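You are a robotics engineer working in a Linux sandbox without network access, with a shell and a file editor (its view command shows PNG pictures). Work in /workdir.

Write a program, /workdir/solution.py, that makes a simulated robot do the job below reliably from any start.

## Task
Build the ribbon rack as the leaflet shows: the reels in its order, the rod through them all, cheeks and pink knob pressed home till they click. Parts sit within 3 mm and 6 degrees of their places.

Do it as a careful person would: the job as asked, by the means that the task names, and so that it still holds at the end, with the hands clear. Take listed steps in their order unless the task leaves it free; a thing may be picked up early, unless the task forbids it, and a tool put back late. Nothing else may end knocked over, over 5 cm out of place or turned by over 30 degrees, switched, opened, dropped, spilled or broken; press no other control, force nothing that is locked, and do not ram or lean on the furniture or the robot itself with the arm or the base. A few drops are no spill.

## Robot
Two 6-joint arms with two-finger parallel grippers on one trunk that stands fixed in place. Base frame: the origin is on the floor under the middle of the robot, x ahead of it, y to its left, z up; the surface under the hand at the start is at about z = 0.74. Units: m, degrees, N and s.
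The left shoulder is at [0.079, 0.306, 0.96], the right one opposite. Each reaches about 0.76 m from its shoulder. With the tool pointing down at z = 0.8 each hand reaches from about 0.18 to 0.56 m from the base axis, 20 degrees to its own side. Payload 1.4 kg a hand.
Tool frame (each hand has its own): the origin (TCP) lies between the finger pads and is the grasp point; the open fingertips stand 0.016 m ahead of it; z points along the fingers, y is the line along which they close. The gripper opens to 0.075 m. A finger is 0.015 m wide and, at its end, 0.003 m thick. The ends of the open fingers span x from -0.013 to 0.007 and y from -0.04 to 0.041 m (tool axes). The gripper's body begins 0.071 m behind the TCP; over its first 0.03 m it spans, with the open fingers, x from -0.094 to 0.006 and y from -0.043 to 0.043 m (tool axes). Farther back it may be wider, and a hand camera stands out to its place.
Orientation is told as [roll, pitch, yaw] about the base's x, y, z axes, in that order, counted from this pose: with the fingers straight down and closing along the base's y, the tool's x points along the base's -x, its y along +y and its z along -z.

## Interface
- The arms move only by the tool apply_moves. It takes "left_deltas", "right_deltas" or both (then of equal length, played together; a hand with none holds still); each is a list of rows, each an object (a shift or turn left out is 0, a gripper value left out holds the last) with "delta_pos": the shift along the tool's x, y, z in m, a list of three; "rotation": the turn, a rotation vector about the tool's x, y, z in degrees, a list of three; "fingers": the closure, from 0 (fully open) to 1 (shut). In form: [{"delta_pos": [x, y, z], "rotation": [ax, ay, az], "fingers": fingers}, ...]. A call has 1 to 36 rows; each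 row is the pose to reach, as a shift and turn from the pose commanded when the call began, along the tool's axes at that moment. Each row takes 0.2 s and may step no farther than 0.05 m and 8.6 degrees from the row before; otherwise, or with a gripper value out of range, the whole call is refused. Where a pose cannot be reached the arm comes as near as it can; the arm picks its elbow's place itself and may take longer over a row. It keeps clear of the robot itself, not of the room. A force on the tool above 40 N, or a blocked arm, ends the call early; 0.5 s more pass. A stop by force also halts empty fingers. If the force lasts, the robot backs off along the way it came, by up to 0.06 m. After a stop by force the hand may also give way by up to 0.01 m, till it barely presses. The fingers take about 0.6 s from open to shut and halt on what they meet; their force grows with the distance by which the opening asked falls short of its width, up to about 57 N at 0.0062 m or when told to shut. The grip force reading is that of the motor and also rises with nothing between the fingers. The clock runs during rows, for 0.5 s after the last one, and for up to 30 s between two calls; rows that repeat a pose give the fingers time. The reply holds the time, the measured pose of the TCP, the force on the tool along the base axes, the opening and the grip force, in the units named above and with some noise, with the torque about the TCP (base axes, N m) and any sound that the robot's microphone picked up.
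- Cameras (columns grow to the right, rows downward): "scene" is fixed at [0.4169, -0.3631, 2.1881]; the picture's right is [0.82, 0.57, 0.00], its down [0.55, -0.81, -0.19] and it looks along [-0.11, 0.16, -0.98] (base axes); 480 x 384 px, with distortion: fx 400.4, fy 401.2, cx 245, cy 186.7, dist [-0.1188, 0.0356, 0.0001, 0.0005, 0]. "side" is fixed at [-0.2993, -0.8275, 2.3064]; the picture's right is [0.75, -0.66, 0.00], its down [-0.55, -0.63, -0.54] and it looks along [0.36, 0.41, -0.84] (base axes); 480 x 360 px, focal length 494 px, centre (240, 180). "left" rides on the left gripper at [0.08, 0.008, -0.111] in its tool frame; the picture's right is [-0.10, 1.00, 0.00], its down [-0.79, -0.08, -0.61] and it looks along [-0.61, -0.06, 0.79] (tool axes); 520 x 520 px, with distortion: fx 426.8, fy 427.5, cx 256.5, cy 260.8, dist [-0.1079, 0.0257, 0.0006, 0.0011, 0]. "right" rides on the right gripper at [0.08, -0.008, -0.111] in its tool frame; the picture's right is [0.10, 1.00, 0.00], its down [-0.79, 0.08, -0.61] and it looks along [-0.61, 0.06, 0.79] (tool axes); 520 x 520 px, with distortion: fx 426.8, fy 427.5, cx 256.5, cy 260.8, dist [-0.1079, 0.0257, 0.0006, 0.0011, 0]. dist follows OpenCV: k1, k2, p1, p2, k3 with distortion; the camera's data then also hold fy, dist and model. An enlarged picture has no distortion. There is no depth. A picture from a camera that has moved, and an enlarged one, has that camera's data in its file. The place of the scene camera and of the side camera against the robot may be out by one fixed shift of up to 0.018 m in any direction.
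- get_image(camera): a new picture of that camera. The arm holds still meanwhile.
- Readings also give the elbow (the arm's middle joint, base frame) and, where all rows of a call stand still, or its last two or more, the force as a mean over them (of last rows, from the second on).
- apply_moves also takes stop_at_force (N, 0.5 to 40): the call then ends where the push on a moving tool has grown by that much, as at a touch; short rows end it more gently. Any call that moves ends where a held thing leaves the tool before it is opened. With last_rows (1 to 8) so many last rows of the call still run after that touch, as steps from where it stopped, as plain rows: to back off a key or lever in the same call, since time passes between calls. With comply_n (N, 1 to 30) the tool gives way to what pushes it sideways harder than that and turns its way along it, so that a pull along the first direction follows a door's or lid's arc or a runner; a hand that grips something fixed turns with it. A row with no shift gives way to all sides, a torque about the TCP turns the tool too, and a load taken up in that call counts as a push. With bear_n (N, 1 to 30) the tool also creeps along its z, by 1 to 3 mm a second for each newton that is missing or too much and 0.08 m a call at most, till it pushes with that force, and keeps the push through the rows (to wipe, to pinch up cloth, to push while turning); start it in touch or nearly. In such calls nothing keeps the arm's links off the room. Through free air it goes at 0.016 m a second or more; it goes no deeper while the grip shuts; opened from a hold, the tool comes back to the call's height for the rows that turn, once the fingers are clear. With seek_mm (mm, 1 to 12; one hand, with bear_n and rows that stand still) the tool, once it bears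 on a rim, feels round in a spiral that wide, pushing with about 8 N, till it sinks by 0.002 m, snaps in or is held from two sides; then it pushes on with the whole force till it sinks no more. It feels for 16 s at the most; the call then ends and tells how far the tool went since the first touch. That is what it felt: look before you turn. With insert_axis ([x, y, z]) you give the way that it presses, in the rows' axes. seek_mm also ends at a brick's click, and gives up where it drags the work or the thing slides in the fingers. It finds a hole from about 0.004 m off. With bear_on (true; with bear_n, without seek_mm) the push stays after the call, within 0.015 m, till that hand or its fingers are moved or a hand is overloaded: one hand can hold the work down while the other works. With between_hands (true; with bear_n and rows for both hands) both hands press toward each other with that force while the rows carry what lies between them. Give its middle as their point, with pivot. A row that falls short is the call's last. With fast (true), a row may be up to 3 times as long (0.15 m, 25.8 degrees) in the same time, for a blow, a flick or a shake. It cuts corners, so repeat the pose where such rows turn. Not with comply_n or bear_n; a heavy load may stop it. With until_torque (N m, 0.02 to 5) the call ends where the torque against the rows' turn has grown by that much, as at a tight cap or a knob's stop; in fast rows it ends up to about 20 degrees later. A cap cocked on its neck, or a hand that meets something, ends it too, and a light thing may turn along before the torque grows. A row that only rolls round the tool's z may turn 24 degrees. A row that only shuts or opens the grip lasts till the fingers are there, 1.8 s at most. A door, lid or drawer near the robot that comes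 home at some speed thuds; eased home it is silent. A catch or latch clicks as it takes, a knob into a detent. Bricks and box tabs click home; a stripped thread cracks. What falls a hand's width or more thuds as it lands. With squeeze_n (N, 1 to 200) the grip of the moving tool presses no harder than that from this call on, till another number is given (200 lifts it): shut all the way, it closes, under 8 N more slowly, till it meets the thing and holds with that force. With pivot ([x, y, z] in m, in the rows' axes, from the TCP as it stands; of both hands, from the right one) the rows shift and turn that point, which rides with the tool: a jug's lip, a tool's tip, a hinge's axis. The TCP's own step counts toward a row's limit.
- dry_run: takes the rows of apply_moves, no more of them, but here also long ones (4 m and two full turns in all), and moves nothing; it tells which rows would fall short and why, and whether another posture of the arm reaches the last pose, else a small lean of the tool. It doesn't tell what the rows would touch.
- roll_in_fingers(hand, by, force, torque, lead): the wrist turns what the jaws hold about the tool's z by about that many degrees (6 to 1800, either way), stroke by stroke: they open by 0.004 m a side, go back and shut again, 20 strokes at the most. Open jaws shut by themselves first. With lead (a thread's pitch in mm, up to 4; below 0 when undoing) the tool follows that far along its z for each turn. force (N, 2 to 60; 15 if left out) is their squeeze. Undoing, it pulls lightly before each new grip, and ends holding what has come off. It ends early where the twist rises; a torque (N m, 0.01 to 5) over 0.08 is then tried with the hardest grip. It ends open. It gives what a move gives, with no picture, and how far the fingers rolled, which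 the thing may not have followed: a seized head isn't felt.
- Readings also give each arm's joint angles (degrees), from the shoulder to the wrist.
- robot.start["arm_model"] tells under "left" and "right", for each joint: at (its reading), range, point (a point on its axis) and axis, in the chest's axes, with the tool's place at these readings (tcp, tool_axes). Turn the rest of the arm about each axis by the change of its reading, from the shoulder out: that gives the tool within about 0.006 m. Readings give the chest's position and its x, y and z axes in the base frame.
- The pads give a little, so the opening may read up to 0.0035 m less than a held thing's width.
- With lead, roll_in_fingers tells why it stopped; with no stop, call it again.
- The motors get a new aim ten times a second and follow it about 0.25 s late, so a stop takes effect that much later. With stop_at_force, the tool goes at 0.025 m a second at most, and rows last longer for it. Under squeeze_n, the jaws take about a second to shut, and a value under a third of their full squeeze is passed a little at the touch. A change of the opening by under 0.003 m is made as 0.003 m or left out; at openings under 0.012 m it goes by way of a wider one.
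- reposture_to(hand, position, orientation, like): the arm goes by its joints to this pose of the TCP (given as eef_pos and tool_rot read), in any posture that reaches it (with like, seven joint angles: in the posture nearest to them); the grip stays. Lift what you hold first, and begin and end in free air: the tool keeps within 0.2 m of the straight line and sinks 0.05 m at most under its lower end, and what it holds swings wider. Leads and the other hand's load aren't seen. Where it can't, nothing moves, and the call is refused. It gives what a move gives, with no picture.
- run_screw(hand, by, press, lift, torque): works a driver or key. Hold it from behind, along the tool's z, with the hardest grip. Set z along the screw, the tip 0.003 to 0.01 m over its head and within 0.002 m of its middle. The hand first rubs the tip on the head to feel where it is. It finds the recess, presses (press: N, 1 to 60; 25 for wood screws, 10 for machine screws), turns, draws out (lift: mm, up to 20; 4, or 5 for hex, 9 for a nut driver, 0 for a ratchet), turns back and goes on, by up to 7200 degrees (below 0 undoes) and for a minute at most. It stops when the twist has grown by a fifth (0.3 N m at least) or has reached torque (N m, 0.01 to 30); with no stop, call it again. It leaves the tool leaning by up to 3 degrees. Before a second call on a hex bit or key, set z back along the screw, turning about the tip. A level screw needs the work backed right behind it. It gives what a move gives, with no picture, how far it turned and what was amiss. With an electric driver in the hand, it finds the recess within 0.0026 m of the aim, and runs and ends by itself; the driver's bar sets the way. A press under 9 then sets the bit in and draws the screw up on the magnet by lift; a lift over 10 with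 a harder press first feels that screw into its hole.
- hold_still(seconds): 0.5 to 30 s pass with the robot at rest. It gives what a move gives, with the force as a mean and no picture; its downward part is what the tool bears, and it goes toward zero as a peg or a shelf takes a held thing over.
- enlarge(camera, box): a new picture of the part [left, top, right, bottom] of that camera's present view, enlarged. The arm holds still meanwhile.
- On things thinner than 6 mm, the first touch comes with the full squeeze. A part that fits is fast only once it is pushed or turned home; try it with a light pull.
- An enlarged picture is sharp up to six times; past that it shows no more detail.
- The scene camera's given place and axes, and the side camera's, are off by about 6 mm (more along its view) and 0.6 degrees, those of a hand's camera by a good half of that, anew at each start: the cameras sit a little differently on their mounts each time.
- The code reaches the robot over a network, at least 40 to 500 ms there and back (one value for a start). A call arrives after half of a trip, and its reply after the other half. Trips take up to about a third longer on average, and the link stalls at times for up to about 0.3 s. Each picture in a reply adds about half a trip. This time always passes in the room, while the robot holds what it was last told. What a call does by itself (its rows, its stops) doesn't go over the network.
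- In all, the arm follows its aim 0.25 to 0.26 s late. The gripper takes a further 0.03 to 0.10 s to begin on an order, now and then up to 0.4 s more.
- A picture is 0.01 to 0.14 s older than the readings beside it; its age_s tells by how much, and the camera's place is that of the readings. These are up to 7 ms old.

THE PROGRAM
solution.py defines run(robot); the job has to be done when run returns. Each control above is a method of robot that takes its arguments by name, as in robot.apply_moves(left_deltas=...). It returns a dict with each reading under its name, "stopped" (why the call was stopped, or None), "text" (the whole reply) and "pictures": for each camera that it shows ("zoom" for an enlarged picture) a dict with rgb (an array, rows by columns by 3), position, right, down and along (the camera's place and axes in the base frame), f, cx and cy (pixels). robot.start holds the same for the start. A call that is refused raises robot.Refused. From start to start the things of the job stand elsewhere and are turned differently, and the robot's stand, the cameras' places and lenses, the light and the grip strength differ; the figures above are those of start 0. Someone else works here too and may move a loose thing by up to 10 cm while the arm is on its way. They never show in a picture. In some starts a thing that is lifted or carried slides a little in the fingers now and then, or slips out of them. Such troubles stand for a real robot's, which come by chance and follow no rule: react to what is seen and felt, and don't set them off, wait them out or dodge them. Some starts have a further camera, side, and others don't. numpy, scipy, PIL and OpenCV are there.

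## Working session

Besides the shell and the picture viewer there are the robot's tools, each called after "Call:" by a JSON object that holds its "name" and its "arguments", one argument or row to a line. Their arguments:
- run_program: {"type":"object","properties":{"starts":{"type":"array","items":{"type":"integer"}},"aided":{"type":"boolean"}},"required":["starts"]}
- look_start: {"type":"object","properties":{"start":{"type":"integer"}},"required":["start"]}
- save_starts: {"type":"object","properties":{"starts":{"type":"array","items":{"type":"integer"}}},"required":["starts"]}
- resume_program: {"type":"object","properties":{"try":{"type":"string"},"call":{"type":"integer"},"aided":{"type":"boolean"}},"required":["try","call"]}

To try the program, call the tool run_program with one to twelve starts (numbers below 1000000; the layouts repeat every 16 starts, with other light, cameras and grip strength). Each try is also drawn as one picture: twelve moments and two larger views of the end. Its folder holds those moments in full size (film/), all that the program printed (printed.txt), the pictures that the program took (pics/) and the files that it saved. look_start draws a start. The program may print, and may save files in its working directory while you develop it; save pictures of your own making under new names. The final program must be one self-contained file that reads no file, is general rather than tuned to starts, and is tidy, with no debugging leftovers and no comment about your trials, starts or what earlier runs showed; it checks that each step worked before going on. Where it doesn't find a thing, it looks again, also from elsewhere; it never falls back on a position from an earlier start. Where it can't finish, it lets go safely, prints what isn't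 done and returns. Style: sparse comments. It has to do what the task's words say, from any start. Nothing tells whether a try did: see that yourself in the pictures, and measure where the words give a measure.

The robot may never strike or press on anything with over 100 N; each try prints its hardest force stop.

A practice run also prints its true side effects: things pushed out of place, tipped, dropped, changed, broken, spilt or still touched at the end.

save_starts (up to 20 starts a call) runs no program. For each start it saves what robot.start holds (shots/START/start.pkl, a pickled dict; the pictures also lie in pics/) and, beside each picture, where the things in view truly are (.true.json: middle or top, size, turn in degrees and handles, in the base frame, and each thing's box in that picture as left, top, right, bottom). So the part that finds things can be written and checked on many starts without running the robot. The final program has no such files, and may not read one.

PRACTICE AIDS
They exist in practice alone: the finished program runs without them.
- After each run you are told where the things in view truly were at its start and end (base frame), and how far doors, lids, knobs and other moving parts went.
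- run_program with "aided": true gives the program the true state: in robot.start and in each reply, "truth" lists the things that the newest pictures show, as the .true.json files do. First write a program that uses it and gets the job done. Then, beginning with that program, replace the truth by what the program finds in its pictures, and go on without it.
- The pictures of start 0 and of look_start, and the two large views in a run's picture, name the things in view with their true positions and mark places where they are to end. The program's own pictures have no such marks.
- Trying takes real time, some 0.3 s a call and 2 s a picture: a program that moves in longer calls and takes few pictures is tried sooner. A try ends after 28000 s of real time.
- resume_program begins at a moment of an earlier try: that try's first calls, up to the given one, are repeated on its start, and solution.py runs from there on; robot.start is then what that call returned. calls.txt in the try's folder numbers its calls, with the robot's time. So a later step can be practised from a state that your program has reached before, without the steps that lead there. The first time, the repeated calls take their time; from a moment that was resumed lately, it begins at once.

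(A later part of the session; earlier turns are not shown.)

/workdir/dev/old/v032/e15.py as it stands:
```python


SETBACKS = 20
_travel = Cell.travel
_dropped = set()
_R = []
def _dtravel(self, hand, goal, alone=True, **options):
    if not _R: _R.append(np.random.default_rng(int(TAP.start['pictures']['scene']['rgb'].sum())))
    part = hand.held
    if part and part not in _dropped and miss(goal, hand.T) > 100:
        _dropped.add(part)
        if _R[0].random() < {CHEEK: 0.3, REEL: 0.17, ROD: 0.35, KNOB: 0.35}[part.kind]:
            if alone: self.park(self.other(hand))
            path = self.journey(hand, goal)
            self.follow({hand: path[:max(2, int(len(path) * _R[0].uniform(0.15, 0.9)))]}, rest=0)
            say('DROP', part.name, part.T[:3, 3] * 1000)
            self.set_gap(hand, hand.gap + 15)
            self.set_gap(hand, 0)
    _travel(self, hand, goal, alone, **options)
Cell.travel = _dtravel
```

```bash
cd /workdir/dev; ls; wc -l *.py | tail -1; cat mk.sh; cat all.sh; grep -n "135" arm.py; ls old old/v031 old/v032; wc ../solution.py
```

```text
all.sh
arm.py
bench.py
cell.py
dbg.py
dims.py
e1.py
e10.py
e11.py
e12.py
e13.py
e14.py
e15.py
e2.py
e3.py
e4.py
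e5.py
e6.py
e7.py
e8.py
e9.py
ed.py
ev.py
ev.sh
evc.py
find.py
fing.json
fing.py
flex.py
fr.py
fr2.py
fr3.py
geo.py
job.py
kin.py
lib0.py
mk.sh
mod0.py
o.sh
o1.txt
o2.txt
obs_frame.pkl
obs_frame2.pkl
obs_reels.pkl
off.py
old
par.json
par.py
reach.py
rec.py
replay.py
res.py
room.py
see.py
shapes.py
sum.py
t.py
t1.py
t10.py
t11.py
t12.py
t13.py
t14.py
t15.py
t16.py
t2.py
t20.py
t21.py
t22.py
t23.py
t24.py
t3.py
t30.py
t31.py
t32.py
t33.py
t34.py
t35.py
t4.py
t5.py
t6.py
t7.py
t8.py
t9.py
tools.py
world.py
  3558 total
#!/bin/bash
# mk.sh [extra files]: debug build; mk.sh final: clean build
cd /workdir/dev; F="geo.py shapes.py see.py kin.py world.py find.py arm.py room.py cell.py job.py"
if [ "$1" = final ]; then cat $F | grep -v '#dbg$' > ../solution.py; else cat $F dbg.py "$@" > ../solution.py; fi
python3 -m py_compile ../solution.py
#!/bin/bash
cd /workdir/dev; export OMP_NUM_THREADS=1
python3 off.py 0 1 2 3 4 5 6 7 > /tmp/o1.txt 2>&1 & python3 off.py 8 9 10 11 12 13 14 15 > /tmp/o2.txt 2>&1; wait
cat /tmp/o1.txt /tmp/o2.txt | sed 's/ \+/ /g;s/^\[0\] //' | grep -v -e reel 
73:        off_trunk = (np.hypot(np.maximum(ahead, 0), np.maximum(aside, 0)) / MM - np.where(above > -0.03, 110, (135, 180))).min(-1)
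old:
arm.py
cell.py
dbg.py
e1.py
e2.py
e3.py
e4.py
e5.py
e6.py
e7.py
e8.py
find.py
fing.py
geo.py
kin.py
lib0.py
mod0.py
par.py
reach.py
rec.py
see.py
shapes.py
t1.py
t10.py
t11.py
t12.py
t13.py
t14.py
t15.py
t16.py
t2.py
t3.py
t4.py
t5.py
t6.py
t7.py
t8.py
t9.py
tools.py
v018
v019
v021
v025
v029
v030
v031
v032
world.py

old/v031:
arm.py
cell.py
dbg.py
find.py
geo.py
job.py
kin.py
room.py
see.py
shapes.py
world.py

old/v032:
arm.py
bench.py
cell.py
dbg.py
dims.py
e1.py
e10.py
e11.py
e12.py
e13.py
e14.py
e15.py
e2.py
e3.py
e4.py
e5.py
e6.py
e7.py
e8.py
e9.py
ed.py
ev.py
evc.py
find.py
fing.py
flex.py
fr.py
fr2.py
fr3.py
geo.py
job.py
kin.py
lib0.py
mod0.py
off.py
par.py
reach.py
rec.py
replay.py
res.py
room.py
see.py
shapes.py
sum.py
t.py
t1.py
t10.py
t11.py
t12.py
t13.py
t14.py
t15.py
t16.py
t2.py
t20.py
t21.py
t22.py
t23.py
t24.py
t3.py
t30.py
t31.py
t32.py
t4.py
t5.py
t6.py
t7.py
t8.py
t9.py
tools.py
world.py
  2100  12284 105760 ../solution.py
```

```bash
cd /workdir/dev; cat e15.py; cat dbg.py
```

```text
_travel = Cell.travel
_dropped = set()
_R = []
def _dtravel(self, hand, goal, alone=True, **options):
    if not _R:
        seed = int(TAP.start['pictures']['scene']['rgb'].sum())
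        _R.extend([np.random.default_rng(seed), np.random.default_rng(seed + 1), 0])
    part = hand.held
    if part and part not in _dropped and miss(goal, hand.T) > 100:
        _dropped.add(part)
        if _R[0].random() < {CHEEK: 0.3, REEL: 0.17, ROD: 0.35, KNOB: 0.35}[part.kind] and not self.setbacks[2:]:
            if alone: self.park(self.other(hand))
            path = self.journey(hand, goal)
            self.follow({hand: path[:max(2, int(len(path) * _R[0].uniform(0.15, 0.9)))]}, rest=0)
            say('DROP', part.name, part.T[:3, 3] * 1000)
            self.set_gap(hand, hand.gap + 15)
            self.set_gap(hand, 0)
    _travel(self, hand, goal, alone, **options)
    if alone and _R[2] < 1 and not any(p.lost for p in self.parts) and _R[1].random() < 0.04:
        _R[2] += 1
        stand = min(self.stands, key=lambda s: miss(goal, s.T));a = _R[1].uniform(0, 6.28);d = _R[1].uniform(0.02, 0.1)
        stand.local = stand.local @ flat(d * np.cos(a), d * np.sin(a), _R[1].normal() * 8 * DEG, 0)
        say('SHIFT', stand.name, d * 1000, a * 57)
Cell.travel = _dtravel
import pickle, time, traceback
np.set_printoptions(precision=1,suppress=True,linewidth=200)
import os
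_out=open(os.environ.get('OUT','out.txt'),'w')
def say(*a): print(f'[{len(TAP.log)-1}]',*[round(float(x),1) if isinstance(x,float) else x for x in a],file=_out,flush=True)
class Tap:
    def __init__(s,robot): s.r=robot;s.start=robot.start;s.log=[('start',{},robot.start)];s.Refused=robot.Refused;globals()['TAP']=s
    def __getattr__(s,name):
        def f(**k):
            r=getattr(s.r,name)(**k);s.log.append((name,k,r))
            ex=[l for l in r['text'].split('\n') if not l.startswith(('left_','right_','chest','time_s','taken')) and 'allow' not in l and 'times' not in l]
            if ex: say('  !',ex)
            return r
        return f
    def save(s): pickle.dump(s.log,open('log.pkl','wb'));pickle.dump(STATES,open('states.pkl','wb'))
def mmdeg(d): return d*np.r_[[1000]*3,[1/DEG]*3]
def sig(a,b): G=a.motion_on(b);return mmdeg(np.sqrt(np.abs(np.diag(G@a.world.P@G.T))))
def _overlay(view,sets,s=1.5,gamma=0.7):
    im=cv2.resize((255*(view.rgb/255.)**gamma).astype(np.uint8),None,fx=s,fy=s,interpolation=cv2.INTER_CUBIC)
    for e,T in sets:
        if not len(e.points): continue
        px,n,off,w=e.match(T,2)
        for p,o,ww,vg in zip(px,off,w,e.vague):
            cv2.circle(im,tuple(int(v) for v in ((p+.5)*s-.5)*16),12,(0,255,0) if ww>.25 and abs(o)<1.5 else ((255,200,0) if vg else (255,0,0)),-1,cv2.LINE_AA,4)
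    return im
STATES={}
KEEP=('local','offset','q','gap','aim','sag','way','fitted','mount','rubbing','lost','reading','slack','shut','well_held','clicked','presses')
def snap(w): return dict(P=w.P.copy(),things=[dict({k:np.copy(getattr(t,k)) for k in KEEP if hasattr(t,k)},parent=w.things.index(t.parent) if t.parent else None,held=w.things.index(t.held) if getattr(t,'held',None) else None) for t in w.things])
def unsnap(w,s):
    w.P=s['P'].copy()
    for t,d in zip(w.things,s['things']):
        for k in KEEP:
            if k in d: setattr(t,k,d[k].copy() if d[k].ndim else d[k].item())
        t.parent=None if d['parent'] is None else w.things[d['parent']]
        if isinstance(t,Hand): t.held=None if d['held'] is None else w.things[d['held']];t.solids=hand_solids(round(t.gap*2)/2,t.sign)
_picture=Rig.picture
def _dpicture(self,camera,*a,**k):
    v=_picture(self,camera,*a,**k);STATES[len(TAP.log)-1]=dict(snap(self.world),camera=camera.name,outline=getattr(self,'outline',None));return v
Rig.picture=_dpicture
_track=World.track
def _dtrack(self,view,group,*a,**k):
    before=[t.on(view.camera) for t in group];t0=time.process_time()
    r=_track(self,view,group,*a,**k);n=len(TAP.log)-1
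    say(f'      ~{view.camera.name}:',' '.join(f'{t.name}={t.support:.2f}' for t in group if t.support is not None),'moved',mmdeg(gap_of(before[0],group[0].on(view.camera))),f'{time.process_time()-t0:.1f}s')
    view.sets=getattr(view,'sets',[])+[(self.edges(view,t),t.on(view.camera)) for t in group]
    if not os.environ.get('NOOV'): cv2.imwrite(f'ov_{n:03d}.jpg',_overlay(view,view.sets)[...,::-1])
    return r
World.track=_dtrack

def tool_words(T): return f'yaw {np.degrees(np.arctan2(-T[0,1],T[1,1])):.0f} lean {-np.degrees(np.arcsin(T[2,0])):.0f} slope {np.degrees(np.arcsin(T[2,1])):.0f}'
def TRIAL(): return False
_run=run
def run(robot):
    robot=Tap(robot)
    try: _run(robot)
    except Exception: say(traceback.format_exc(-4))
    finally: robot.save()
def show_clues(clues,place):
    if os.environ.get('NOOV'): return
    c=clues[-1];im=c.view.rgb.copy();w=cv2.resize(c.worth[...,MATERIALS.index(c.part.solids[0].material)],im.shape[1::-1])
    w=np.dstack([(127+127*w).astype(np.uint8)]*3)
    for p in c.view.project(apply(inv(c.stand.T@c.eye)@place,c.part.points)): 
        for i in (im,w): cv2.circle(i,(int(p[0]),int(p[1])),0,(255,0,255),-1)
    cv2.imwrite(f'clue_{len(TAP.log)-1:03d}.jpg',np.hstack([im,w])[...,::-1])
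```

```bash
cd /workdir/dev; for f in geo shapes see kin world find arm room cell job; do diff old/v031/$f.py $f.py > /tmp/d_$f.txt; echo $f $(wc -l < /tmp/d_$f.txt); done; cat /tmp/d_arm.txt /tmp/d_kin.txt /tmp/d_room.txt /tmp/d_shapes.txt; ls -la /tmp/o*.txt
```

```text
geo 0
shapes 6
see 0
kin 0
world 8
find 53
arm 37
room 15
cell 157
job 39
26c26
<         self.held, self.shut = None, False
---
>         self.held, self.shut, self.barred = None, False, []
68,74c68,76
<         """The cost of how near each pose takes the joints to their limits, and the camera and the fingers to the trunk."""
<         room = self.room(self.chain.postures(goals) - self.offset)
<         points = np.stack([goals @ self.mount[:, 3], goals[..., 3]], -2)[..., :3]
<         ahead, aside, above = np.moveaxis(np.abs(points) - np.abs(self.chain.pillar), -1, 0)
<         off_trunk = (np.hypot(ahead, np.maximum(aside, 0)) / MM - np.where(above > -0.03, 110, (135, 180))).min(-1)
<         cost = (np.maximum(18 - room, 0) / 8) ** 2 + (np.maximum(30 - off_trunk, 0) / 12) ** 2
<         return np.where((room > 5) & (off_trunk > 0), cost, np.inf)
---
>         """The cost of how near each pose takes the joints to their limits or to where they failed, and the hand to the trunk."""
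>         q = self.chain.postures(goals) - self.offset
>         room = self.room(q)
>         x, y, z = np.moveaxis(np.stack([goals @ self.mount[:, 3], goals[..., 3]], -2)[..., :3], -1, 0)
>         ahead, aside, above = x - self.chain.pillar[0], np.abs(y) - abs(self.chain.pillar[1]), z - self.chain.pillar[2]
>         off_trunk = (np.hypot(np.maximum(ahead, 0), np.maximum(aside, 0)) / MM - np.where(above > -0.03, 110, (135, 180))).min(-1)
>         cost = (np.maximum(18 - room, 0) / 8) ** 2 + 5 * np.maximum(6 - room, 0) + (np.maximum(30 - off_trunk, 0) / 12) ** 2
>         cost += sum(15 * np.exp(-((q - failed) ** 2).sum(-1) / (20 * DEG) ** 2) for failed in self.barred)
>         return np.where((room > 3) & (off_trunk > 0), cost, np.inf)
146a149,155
>     def forget(self):
>         """Drops what was learnt about the errors of the arms and the fixed cameras."""
>         for thing in self.hands + self.fixed + [self.world.table]:
>             thing.put(None, thing.first, thing.slack)
>         for hand in self.hands:
>             hand.offset = np.zeros(6)
> 
187c196
<             short = max(np.abs(hand.aim - hand.q).max() for hand in plans) > 2.5 * DEG
---
>             short = [hand for hand in plans if np.abs(hand.aim - hand.q).max() > 2.5 * DEG]
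189a199,200
>                 if hand in short and f'{hand.name} hand out of reach' in reply['text']:
>                     hand.barred.append(hand.q)
34a35
>         self.around = np.max([out - 0.07 * wall[0] for out, wall in zip(outside, walls)], 0) < 0.08
53a55,57
>     def bears(self, points):
>         return (points[:, 2] - self.top[self.index(points)]).min() < 8 * MM
> 
83a88
>         self.askew = self.grips[:, 2, 2] > -0.55
89c94,95
< REEL = Kind(fan((0, 0, 0), (90,), 51, {6: 0}), ROUND, flips=True, rests=[at(z=26)] + [at(z=15.1) @ spin(X, a) for a in (90, -90)])
---
> REEL = Kind(fan((0, 0, 0), (90,), 51, {6: 0}) + fan((0, 0, 0), (0, 180), 30, {17: 3}, (0, 5)),
>             ROUND, flips=True, rests=[at(z=26)] + [at(z=15.1) @ spin(X, a) for a in (90, -90)])
95a102
> REEL.seating = np.where(REEL.widths > 40, 0, np.inf)
7,8c7,8
<            'red': (175, 40, 42), 'yellow': (205, 160, 35), 'green': (55, 130, 65), 'blue': (50, 100, 175),
<            'purple': (115, 60, 150), 'unknown': (170, 160, 140), 'masked': (128, 128, 128)}
---
>            'red': (172, 60, 58), 'yellow': (215, 173, 60), 'green': (84, 146, 92), 'blue': (76, 115, 175),
>            'purple': (123, 86, 148), 'unknown': (170, 160, 140), 'masked': (128, 128, 128)}
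-rw-r--r-- 1 agent agent 5983 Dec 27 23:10 /tmp/o1.txt
-rw-r--r-- 1 agent agent 5985 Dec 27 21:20 /tmp/o1_old.txt
-rw-r--r-- 1 agent agent 5965 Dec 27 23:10 /tmp/o2.txt
-rw-r--r-- 1 agent agent 5968 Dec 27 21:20 /tmp/o2_old.txt
-rw-r--r-- 1 agent agent 5985 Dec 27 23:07 /tmp/oo1.txt
```

```bash
cd /workdir/dev; cat cell.py
```

```text
# ---------------------------------------------------------------- the work place

LIFT = 0.07 * Z
CARRY = 0.085
# A held part mostly stays as it was in the fingers, but it may have slid.
IN_HAND = [doubt((0.5, 0.15, 0.5), (0.2, 0.8, 0.2)), doubt((5, 0.5, 5), (1, 10, 1))] + 2 * [doubt((11, 0.5, 11), (1, 14, 1))]
SEATED, LAID, FALLEN = round_part(1, 1.2), doubt((2.5, 2.5, 0.5), (0.2, 0.2, 3)), doubt(3, 4)


def raised(T, mm):
    return at(z=mm) @ T


def poised(tool, mm):
    """A tool pose drawn back upward, in the plane of the fingers."""
    return pose(unit(Z - tool[:3, 1] * tool[2, 1]) * mm * MM) @ tool


def miss(goal, T):
    return np.linalg.norm(goal[:3, 3] - T[:3, 3]) / MM


def cheapest(options, otherwise):
    """The best of some (cost, ...), if any is possible."""
    options = [option for option in options if np.isfinite(option[0])]
    if not options:
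        raise Setback(otherwise)
    return min(options, key=lambda option: option[0])


class Part(Thing):
    """seat is the part's place on the base, and entry the way from there to where it is set on, in mm."""

    def __init__(self, name, solids, parent, local, errors, kind, seat, entry=(0, 0, 0)):
        super().__init__(parent.world, name, solids, parent, local, errors)
        self.kind, self.seat, self.entry = kind, seat, np.array(entry) * MM
        self.points, self.skin = wire(solids, 8), skin(solids, self.world.random)
        self.middle = (self.points.min(0) + self.points.max(0)) / 2
        self.fitted = self.clicked = self.well_held = False
        self.presses = 0

    def ways(self, base):
        """Where the hand must be able to go from the seat. A cheek is tilted outward and back on its way in."""
        tilts = [0.03 * np.sign(self.seat[1, 3]) * base[:3, 1], -0.04 * base[:3, 0]] * (self.kind is CHEEK)
        return [LIFT + base[:3, :3] @ self.entry] + tilts

    def push(self, base):
        """The way in which the part is pressed."""
        return -base[:3, :3] @ unit(self.entry) if self.entry.any() else -Z

    def haul(self, spot):
        """The cost of carrying the part to a spot. Swinging a long part round takes it over the table's edge."""
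        size = np.ptp(self.points[:, 1])
        return miss(spot, self.T) / 300 + 25 * size * np.linalg.norm(spot[:3, 1] - self.T[:3, 1]) ** 2

    def pivot(self):
        return pose() if isinstance(self.parent, Hand) else pose(self.local[:3, 3])


class Cell(Rig):
    def __init__(self, robot):
        super().__init__(robot)
        world, away = self.world, flat(5, 0, 0)
        self.table = world.table
        self.base = Thing(world, 'base', base_solids(), self.table, away)
        frame = Thing(world, 'frame board', frame_board_solids(), self.table, away)
        reels = Thing(world, 'reel board', reel_board_solids(), self.table, away)
        self.stands = [self.base, frame, reels]
        self.cheeks = [Part(name + ' cheek', cheek_solids(), frame, at(60, side * 50, 53.3), doubt(0.5, 1), CHEEK,
                            at(0, side * SLOT_Y, AXIS_Z)) for name, side in (('right', -1), ('left', 1))]
        self.reels = [Part(colour + ' reel', reel_solids(colour), reels, at(*CRADLES[colour], 35), round_part(0.6, 1), REEL,
                           at(0, (2 - k) * PITCH, 47.8)) for k, colour in enumerate(ORDER)]
        self.rod = Part('rod', rod_solids(), frame, at(-90, 106.5, 34), round_part((0.7, 2, 0.5), 0.3), ROD,
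                        at(0, 104.5, AXIS_Z), (0, 228, 0))
        self.knob = Part('knob', knob_solids(), frame, at(-12, -60, 24), round_part(1, 1), KNOB,
                         at(0, -107, AXIS_Z), (0, -35, 0))
        self.parts = self.cheeks + self.reels + [self.rod, self.knob]
        self.outline = np.zeros((0, 2))
        self.setbacks = []

    def other(self, hand):
        return self.right if hand is self.left else self.left

    # Going about

    def relief(self, *without):
        things = [t for t in self.stands + [p for p in self.parts if not p.lost] if t.parent not in self.hands]
        return Relief(self.table.T[2, 3], [t for t in things if t not in without], self.outline)

    def aloft(self, hand, tool):
        """The tool pose raised till the hand and its load pass over everything."""
        points = hand_points(float(OPENING))
        if hand.held:
            points = np.vstack([points, apply(hand.held.local, hand.held.points)])
        return pose(Z * max(0, self.table.T[2, 3] + CARRY - apply(tool, points)[:, 2].min())) @ tool

    def journey(self, hand, goal):
        """A joint path up, across at a safe height, and down to the goal."""
        path = hand.line(hand.q, self.aloft(hand, hand.T), 16)
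        end = hand.nearest(self.aloft(hand, goal))
        count = int(max(np.abs(end - path[-1]).max() / (6 * DEG), miss(goal, hand.T) / 30)) + 1
        for q in np.linspace(path[-1], end, count + 1)[1:]:
            path.append(hand.nearest(self.aloft(hand, hand.chain.forward(q + hand.offset))))
        return path + hand.line(path[-1], goal, 12)

    def park(self, *hands):
        goals = {hand: pose((0.25, hand.sign * 0.55, 0.95)) @ grip(hand.sign * 30) for hand in hands}
        paths = {hand: self.journey(hand, goal) for hand, goal in goals.items() if miss(goal, hand.T) > 40}
        if paths:
            self.follow(paths, rest=2)

    def travel(self, hand, goal, alone=True, **options):
        if alone:
            self.park(self.other(hand))
        self.follow({hand: self.journey(hand, goal)}, **options)

    def behold(self, hand, point, yaws, leans, reach, alone=True):
        """Takes a hand to where its camera has a point in the free part of its picture, reach mm off."""
        back = pose(-hand.mount[:3, 3] - reach * MM * unit([-0.36, 0, 1]))
        tools = np.array([pose(point) @ grip(yaw, lean) @ back for lean in leans for yaw in yaws])
        strain = hand.strain(tools)
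        if np.isfinite(strain.min()):
            self.travel(hand, tools[strain.argmin()], alone)
        return self.picture(hand.camera)

    # Looking

    def zoom(self, camera, centre, radius):
        view, seen = camera.overview, apply(inv(camera.T), centre)
        half = min(radius * MM * view.f[0] / abs(seen[2]), view.height / 2 - 1) * np.array([view.width / view.height, 1])
        middle = np.clip(view.project(seen), half, np.array([view.width, view.height]) - half)
        return self.picture(camera, np.r_[middle - half, middle + half])

    def track(self, view, thing):
        """Tracks a thing together with what it lies on and what lies on that. Returns its support."""
        stand = thing.parent if thing.parent in self.stands else thing
        self.world.track(view, [stand] + [part for part in stand.children() if not part.lost])
        return thing.support or 0

    def refit(self, view, thing, doubts, enough):
        """Tracks a thing under growing doubts till its support is enough. A far fit must be clearly better."""
        start, was, fits = self.world.state(), thing.local, []
        for errors in doubts:
            self.world.restore(start)
            thing.loosen(errors)
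            support = self.track(view, thing)
            far = min(np.linalg.norm(gap_of(was, thing.local) / doubt(100, 70)), 0.22)
            fits.append((support - (0.05 + far) * bool(fits), self.world.state()))
            if support > enough:
                break
        self.world.restore(max(fits, key=lambda fit: fit[0])[1])
        return (thing.support or 0) > FOUND

    def a_bay_off(self, view):
        """The bays repeat, so a base that was moved may seem to fit in a wrong place."""
        state, support, rivals = self.world.state(), self.base.support or 0, []
        for bays in (-2, -1, 1, 2):
            self.base.local = self.base.local @ at(y=bays * PITCH)
            rivals.append(self.track(view, self.base))
            self.world.restore(state)
        say('  rivals', support * 100, np.array(rivals) * 100)  #dbg
        return max(rivals) > support + 0.08

    def check(self, view, thing):
        # What has clicked goes with the base, and little shows of the seated rod.
        if thing in self.parts and thing.fitted and (thing.clicked or thing is self.rod):
            thing = self.base
        start, expected = self.world.state(), thing.on(view.camera)
        found = self.refit(view, thing, [np.zeros(6), 4 * thing.slack], 0.65)
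        if found and thing is self.base and miss(expected, thing.on(view.camera)) > 6:
            found = not self.a_bay_off(view)
        if not found:
            if thing.parent in self.stands and (thing.parent.support or 1) < FOUND:
                thing = thing.parent
            self.world.restore(start)
            thing.lost = True
            raise Setback(f'the {thing.name} is not where it was')

    def look(self, hand, thing):
        """Checks and corrects a thing with a hand's camera, and sees how the hand's load sits in the fingers."""
        view = self.picture(hand.camera)
        self.check(view, thing)
        if hand.held:
            self.refit(view, hand.held, IN_HAND, 0.85)
        return view

    def pin(self, thing, camera, local, errors):
        """Sets a thing on the table where a camera saw it, so that it shares that camera's error."""
        thing.put(self.table, local, upright(3, 1))
        thing.loosen(upright(300, 30))
        G = thing.motion_on(camera)[[0, 1, 5]] / errors[[0, 1, 5], None]
        self.world.update(G.T @ G, np.zeros(G.shape[1]))

    def from_above(self, point, reach, along=None):
        """A picture of a point by the camera of a free hand on that side; if a line is given, aslant along it."""
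        hand = min(self.hands, key=lambda hand: bool(hand.held) - hand.sign * point[1])
        if along is None:
            along, turns, leans = point - hand.chain.pillar, (0, 40, -40, 80, -80), (0, -10, 15, 30, 45)
        else:
            turns, leans = (0, 180, 25, -25, 155, 205, 50, -50, 130, 230), (15, 30)
        return self.behold(hand, point, np.degrees(np.arctan2(along[1], along[0])) + np.array(turns), leans, reach)

    def outlooks(self):
        for camera in self.fixed:
            yield self.picture(camera)
        for y in (0, 0.3, -0.3):
            yield self.from_above(np.array([0.47, y, TABLE_Z]), 420)

    def note_place(self, thing):
        thing.lost = False
        self.outline = np.vstack([self.outline, apply(thing.T, thing.solids[0].points)[:, :2]])

    def locate(self, stand):
        for view in self.outlooks():
            place, score = likely_place(view, stand, np.arange(-60, 61, 6))
            say('candidate', stand.name, round(score * 100), place[:2, 3] * 1000, round(yaw_of(place) / DEG))  #dbg
            if score > 0.5:
                self.pin(stand, view.camera, place, upright(5, 3))
                self.track(view, stand)
                if self.track(self.zoom(view.camera, stand.T[:3, 3], 190), stand) > FOUND:
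                    return self.note_place(stand)
        raise Setback(f'the {stand.name} is nowhere to be seen')

    def clues(self, view, point, part):
        stand = min(self.stands, key=lambda stand: miss(pose(point), stand.T))
        self.refit(view, stand, [np.zeros(6), stand.slack], 0.65)
        return Clues(view, part, stand, self.relief(part))

    def traces(self, part):
        """Places where a lost part may be, with the clues to them: where it was, then wherever its colours show."""
        was, relief = apply(part.T, part.middle), self.relief()
        yield np.r_[was[:2], relief.top[relief.index(was)]], []
        tiles = [np.array([x, y, TABLE_Z]) for x in (0.4, 0.6) for y in np.arange(-0.48, 0.49, 0.24)]
        for camera in self.fixed + [None]:
            for tile in sorted(tiles, key=lambda tile: np.linalg.norm(tile - was)):
                if camera:
                    self.park(*self.hands)
                clues = [self.clues(self.zoom(camera, tile, 190) if camera else self.from_above(tile, 400), tile, part)]
                place, score = resting_pose(part, clues, clues[0].spots(4000))
                say('seek', part.name, tile[:2] * 1000, round(100 * score), place[:3, 3] * 1000, place[:3, 1] * 10);show_clues(clues, place)  #dbg
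                if score > 0.15:
                    yield apply(place, part.middle), clues

    def recognise(self, part, clues, point):
        """Fits a part to the last of the clues' pictures: as it was, and lying in each way near a point."""
        close, start, fits = clues[-1], self.world.state(), []
        spots = np.vstack([close.spots(1500), point + self.world.random.normal(size=(1500, 3)) * 0.01])
        spots = spots[np.linalg.norm(spots - point, axis=1) < 0.12]
        guesses = [(0.05, part.parent, part.local, part.slack)]
        for rest in [None, None] + part.kind.rests:
            place, _ = resting_pose(part, clues, spots, rest)
            middle = pose(apply(place, part.middle))
            guesses += [(-0.08 * (rest is None), self.table, inv(self.table.T) @ middle @ spin(Z, yaw) @ inv(middle) @ place, FALLEN)
                        for yaw in (0, 180)]
        for favour, *guess in guesses:
            part.lost = False
            part.put(*guess)
            self.refit(close.view, part, [np.zeros(6), 2 * FALLEN], 0.8)
            support, score = part.support or 0, np.mean([clue.score(part.T[None]) for clue in clues])
            say('     guess', round(support * 100), round(score * 100), part.T[:3, 3] * 1000, part.T[:3, 1] * 10, part.T[:3, 2] * 10)  #dbg
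            if support + 0.3 * min(score, 0.3) > 0.65 and close.relief.bears(apply(part.T, part.points)):
                fits.append((support + favour + 0.3 * score, self.world.state()))
            self.world.restore(start)
        if fits:
            self.world.restore(max(fits, key=lambda fit: fit[0])[1])
        say('  close', len(fits), part.T[:3, 3] * 1000, part.T[:3, 1] * 10, part.T[:3, 2] * 10);show_clues([close], part.T if fits else place)  #dbg

    def seek(self, part):
        """Finds a lost part again and makes sure of it with a hand's camera, from two sides."""
        reach = 340 if part is self.rod else 260
        for point, clues in self.traces(part):
            clues.append(self.clues(self.from_above(point, reach), point, part))
            self.recognise(part, clues, point)
            if not part.lost:
                point = apply(part.T, part.middle)
                clues.append(self.clues(self.from_above(point, reach, part.T[:3, 1]), point, part))
                self.recognise(part, clues, point)
                say('  found', part.parent.name, part.T[:3, 3] * 1000, part.T[:3, 1] * 10, part.T[:3, 2] * 10)  #dbg
                part.fitted = self.seated(part)
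                if part.fitted:
                    part.put(self.base, part.seat, SEATED)
                return self.note_place(part)
        raise Setback(f'the {part.name} is nowhere to be seen')

    def seated(self, part):
        """Whether a part's axis is where it belongs. Only the rod and the knob have a right way round."""
        place = part.on(self.base)
        along = place[1, 1] if part.entry.any() else abs(place[1, 1])
        return miss(place, part.seat) < 5 and along > 0.98

    def tell_ends(self, view, knob):
        """The knob's outline is alike both ways round; its hole shows as a dark middle."""
        eye = unit(view.camera.on(knob)[:3, 3])
        if abs(eye[1]) > 0.3:
            middle, rim = (view.colours(view.project(apply(knob.on(view.camera), MM * np.array(
                lathe([(12 * np.sign(eye[1]), radius)]))))).mean() for radius in (2, 8))
            say('  ends', eye[1] * 10, middle / rim * 10)  #dbg
            if (middle < 0.86 * rim) != (eye[1] > 0):
                knob.local = knob.local @ spin(Z, 180)
                raise Setback('the knob lies the other way round')

    def survey(self):
        self.park(*self.hands)
        if any(thing.lost for thing in self.world.things) and self.setbacks.count(self.setbacks[-1]) > 1:
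            self.forget()
            say('FORGET')  #dbg
        for stand in self.stands:
            self.locate(stand)
        for hand in self.hands:
            if not hand.held:
                self.world.track(self.picture(hand.camera), [hand])
        for part in self.parts:
            if part.lost and part.parent not in self.hands:
                self.seek(part)

    # Choosing grips

    def holds(self, hand, part, place, ways, relief=None, taking=True, push=None):
        """For each of the part's grips: the cost of holding it so at a place, and the best spin for that."""
        widths = part.kind.widths
        cost = rate(hand, place @ part.kind.holds, ways, relief, [opened(widths)] + [widths + 3] * taking, push)
        return cost.min(0), cost.argmin(0)

    def seat_costs(self, hand, part, base, relief=None):
        push = part.push(base) if part.kind.clicks else None
        return part.kind.seating + np.min([extra + self.holds(hand, part, base @ part.seat @ flip, part.ways(base), relief, False, push)[0]
                                           for flip, extra in part.kind.flips], 0)

    def pressing_grip(self, part, place, relief=None):
        """The cost, hand, hold and width of the best grip for pressing a part that sits at a place."""
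        options = []
        for hand in self.hands_for(part):
            costs, spins = self.holds(hand, part, place, [LIFT], relief, push=part.push(place))
            costs += part.kind.costs + part.kind.seating
            k = costs.argmin()
            options.append((costs[k], hand, part.kind.holds[spins[k], k], part.kind.widths[k]))
        return min(options, key=lambda option: option[0])

    def turned(self, hand, place, ways, flips, relief):
        """The cost of setting the held part at a place, and the turn that leaves it the same there and suits the hand."""
        part = hand.held
        turns = np.array([flip @ turn for flip, _ in flips for turn in part.kind.spins])
        cost = rate(hand, place @ turns @ inv(part.local), ways, relief, [opened(round(hand.gap))])
        cost += np.repeat([extra for _, extra in flips], len(part.kind.spins))
        return cost.min(), turns[cost.argmin()]

    def in_lane(self, points):
        """Whether points lie where the rod and the knob are led in."""
        x, y, _ = apply(inv(self.base.T), points).T / MM
        return ((np.abs(x) < 40) & (y > -190)).any()

    def spots(self, part, relief):
        """Some poses in which the part could be laid on a free, flat top."""
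        random, spots = np.random.default_rng(len(self.setbacks)), []
        high, low = relief.widen(12), -relief.widen(12, -relief.top)
        level = relief.within & (high - low < 1 * MM) & (high < self.table.T[2, 3] + 0.012)
        for x, y in random.uniform(self.outline.min(0), self.outline.max(0), (20000, 2)):
            rest = part.kind.rests[random.integers(len(part.kind.rests))]
            yaw = random.uniform(-np.pi, np.pi) * random.choice((1, 0.3))
            index = relief.index(np.array([x, y]))
            if level[index] and len(spots) < 500:
                spot = flat(x, y, yaw, relief.top[index]) @ rest
                points = apply(spot, part.points)
                if level[relief.index(points)].all() and not (part is self.knob and self.in_lane(points)):
                    spots.append(spot)
        return spots

    def onward(self, part, spot, there, relief=None):
        """Each hand's grip costs at a spot, and the least cost of going on from there to the seat."""
        middle = {hand: self.holds(hand, part, spot, [LIFT], relief)[0] + part.kind.costs for hand in self.hands}
        return middle, min((middle[hand] + np.minimum(there[hand], 30 + 15 * part.kind.askew)).min() for hand in there)

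    def route(self, part, direct=True):
        """The hand, hold and width with which to take a part, and whether that grip can seat it."""
        kind, relief = part.kind, self.relief(part)
        here = {hand: self.holds(hand, part, part.T, [LIFT], relief) for hand in self.hands}
        there = {hand: self.seat_costs(hand, part, self.base.T, relief) + kind.costs for hand in self.hands_for(part)}

        def best(onward):
            costs = {hand: here[hand][0] + cost for hand, cost in onward.items()}
            hand = min(costs, key=lambda hand: costs[hand].min())
            k = costs[hand].argmin()
            return costs[hand][k], hand, kind.holds[here[hand][1][k], k], kind.widths[k]

        def by_way_of(spot, relief=None):
            middle, rest = self.onward(part, spot, there, relief)
            cost, *choice = best(middle)
            return cost + rest + 4 + part.haul(spot), *choice, False

        options = [(*best(there), True)] if direct else []
        if not direct or options[0][0] > 12:
            spots = sorted(self.spots(part, relief), key=lambda spot: by_way_of(spot)[0])
            options += [by_way_of(spot, relief) for spot in spots[:25]]
        cost, *choice = cheapest(options, f'no hand can take the {part.name}')
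        say('route', part.name, round(options[0][0], 1), round(cost, 1), choice[0].name, tool_words(part.T @ choice[1]), choice[2], choice[3])  #dbg
        return choice

    def hands_for(self, part):
        return {self.rod: [self.left], self.knob: [self.right]}.get(part, self.hands)

    # Taking and laying

    def grasp(self, hand, thing, hold, width, alone=True):
        self.travel(hand, poised(thing.T @ hold, 65), alone, gap=opened(width))
        view = self.look(hand, thing)
        if thing is self.knob:
            self.tell_ends(view, thing)
        for _ in range(3):
            self.move(hand, poised(thing.T @ hold, 32), 10)
            self.look(hand, thing)
            self.move(hand, thing.T @ hold, 6)
            say('  reach', mmdeg(gap_of(thing.T @ hold, hand.T)))  #dbg
            if miss(thing.T @ hold, hand.T) < 3.5:
                break
        hand.shut = True
        self.set_gap(hand, 0)
        say('grasped', thing.name, hand.gap, mmdeg(gap_of(thing.T @ hold, hand.T)))  #dbg
        if abs(hand.gap - width + 1) > 3.5:
            thing.lost = True
            raise Setback(f'the fingers missed the {thing.name}')

    def hold(self, hand, part, hold, width, alone=True):
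        self.grasp(hand, part, hold, width, alone)
        if part.parent is not self.table:
            part.parent.loosen(upright(1.5, 0.7))
        local = part.on(hand)
        local[1, 3] = inv(hold)[1, 3]
        part.put(hand, local, doubt((1, 0.4, 1), 1))
        hand.held = part

    def regrip(self, part):
        """Takes hold of a part where it sits in the rack."""
        _, hand, hold, width = cheapest([self.pressing_grip(part, part.T, self.relief(part))], f'the {part.name} is out of reach')
        say('regrip', part.name, _, tool_words(part.T @ hold))  #dbg
        self.hold(hand, part, hold, width, alone=not self.other(hand).held)
        return hand

    def withdraw(self, hand):
        """Lifts the held part clear, after drawing it out of the rack if it sticks in it."""
        part = hand.held
        if part.entry.any():
            offset = part.on(self.base)[:3, 3] - part.seat[:3, 3]
            share = offset @ part.entry / (part.entry @ part.entry)
            if -0.2 < share < 1 and np.hypot(offset[0], offset[2]) < 0.015 and part.on(self.base)[1, 1] > 0.95:
                self.move(hand, pose(part.T[:3, :3] @ part.entry * (1 - share)) @ hand.T, 5)
        self.move(hand, raised(hand.T, 18), 5, rest=0)

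    def take(self, part, direct=True):
        hand, hold, width, part.well_held = self.route(part, direct)
        self.hold(hand, part, hold, width)
        part.fitted, part.clicked, part.presses = False, False, 0
        self.withdraw(hand)

    def release(self, hand, *place):
        """Opens the fingers and draws them away; place is the (parent, pose, errors) in which their load is left."""
        part, hand.held = hand.held, None
        if part:
            part.put(*place)
        self.relax(hand)
        self.set_gap(hand, opened(hand.gap - 4))
        hand.shut = False
        hand.loosen(np.full(6, 0.2 * DEG))
        self.move(hand, poised(hand.T, 40), 8)

    def lay(self, hand):
        """Lays the held part down so that it can be taken on to its seat."""
        part, relief = hand.held, self.relief()
        there = {hand: self.seat_costs(hand, part, self.base.T, relief) + part.kind.costs for hand in self.hands_for(part)}

        def by_way_of(spot, relief=None, drop=0):
            cost, turn = self.turned(hand, raised(spot, drop), [LIFT], part.kind.flips[:1], relief)
            if np.isfinite(cost):
                cost += min(self.onward(part, spot, there, relief)[1], 60) + part.haul(spot) + drop
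            return cost, spot @ turn

        spots = sorted(self.spots(part, relief), key=lambda spot: by_way_of(spot)[0])
        cost, spot = cheapest([by_way_of(spot, relief, drop) for spot in spots[:40] for drop in (2, 7, 15)],
                              f'there is no place to lay the {part.name}')
        say('lay', part.name, round(cost, 1), spot[:3, 3] * 1000, spot[:3, 1] * 10, tool_words(spot @ inv(part.local)))  #dbg
        below = min(self.stands, key=lambda stand: miss(spot, stand.T))
        spot = inv(below.T) @ spot

        def tool(height):
            return raised(below.T @ spot @ inv(part.local), height)

        self.travel(hand, tool(30))
        view = self.picture(hand.camera)
        self.track(view, below)
        self.refit(view, part, IN_HAND, 0.85)
        self.move(hand, tool(8), 6, rest=0)
        self.feed(hand, [(tool(-4), 0 * Z)], 2)
        laid = inv(self.table.T) @ below.T @ spot
        laid[:2, 3] = part.on(self.table)[:2, 3]
        self.release(hand, self.table, laid, LAID)
        self.look(hand, part)
        say('laid', part.name, mmdeg(gap_of(below.T @ spot, part.T)))  #dbg

    def fetch(self, part):
        """Gets a part into a hand, in a grip that can seat it."""
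        for _ in range(5):
            for hand in self.hands:
                if hand.held is part and part.well_held:
                    return hand
                if hand.held:
                    self.lay(hand)
            self.take(part)
        raise Setback(f'no grip on the {part.name} suits its place')
```

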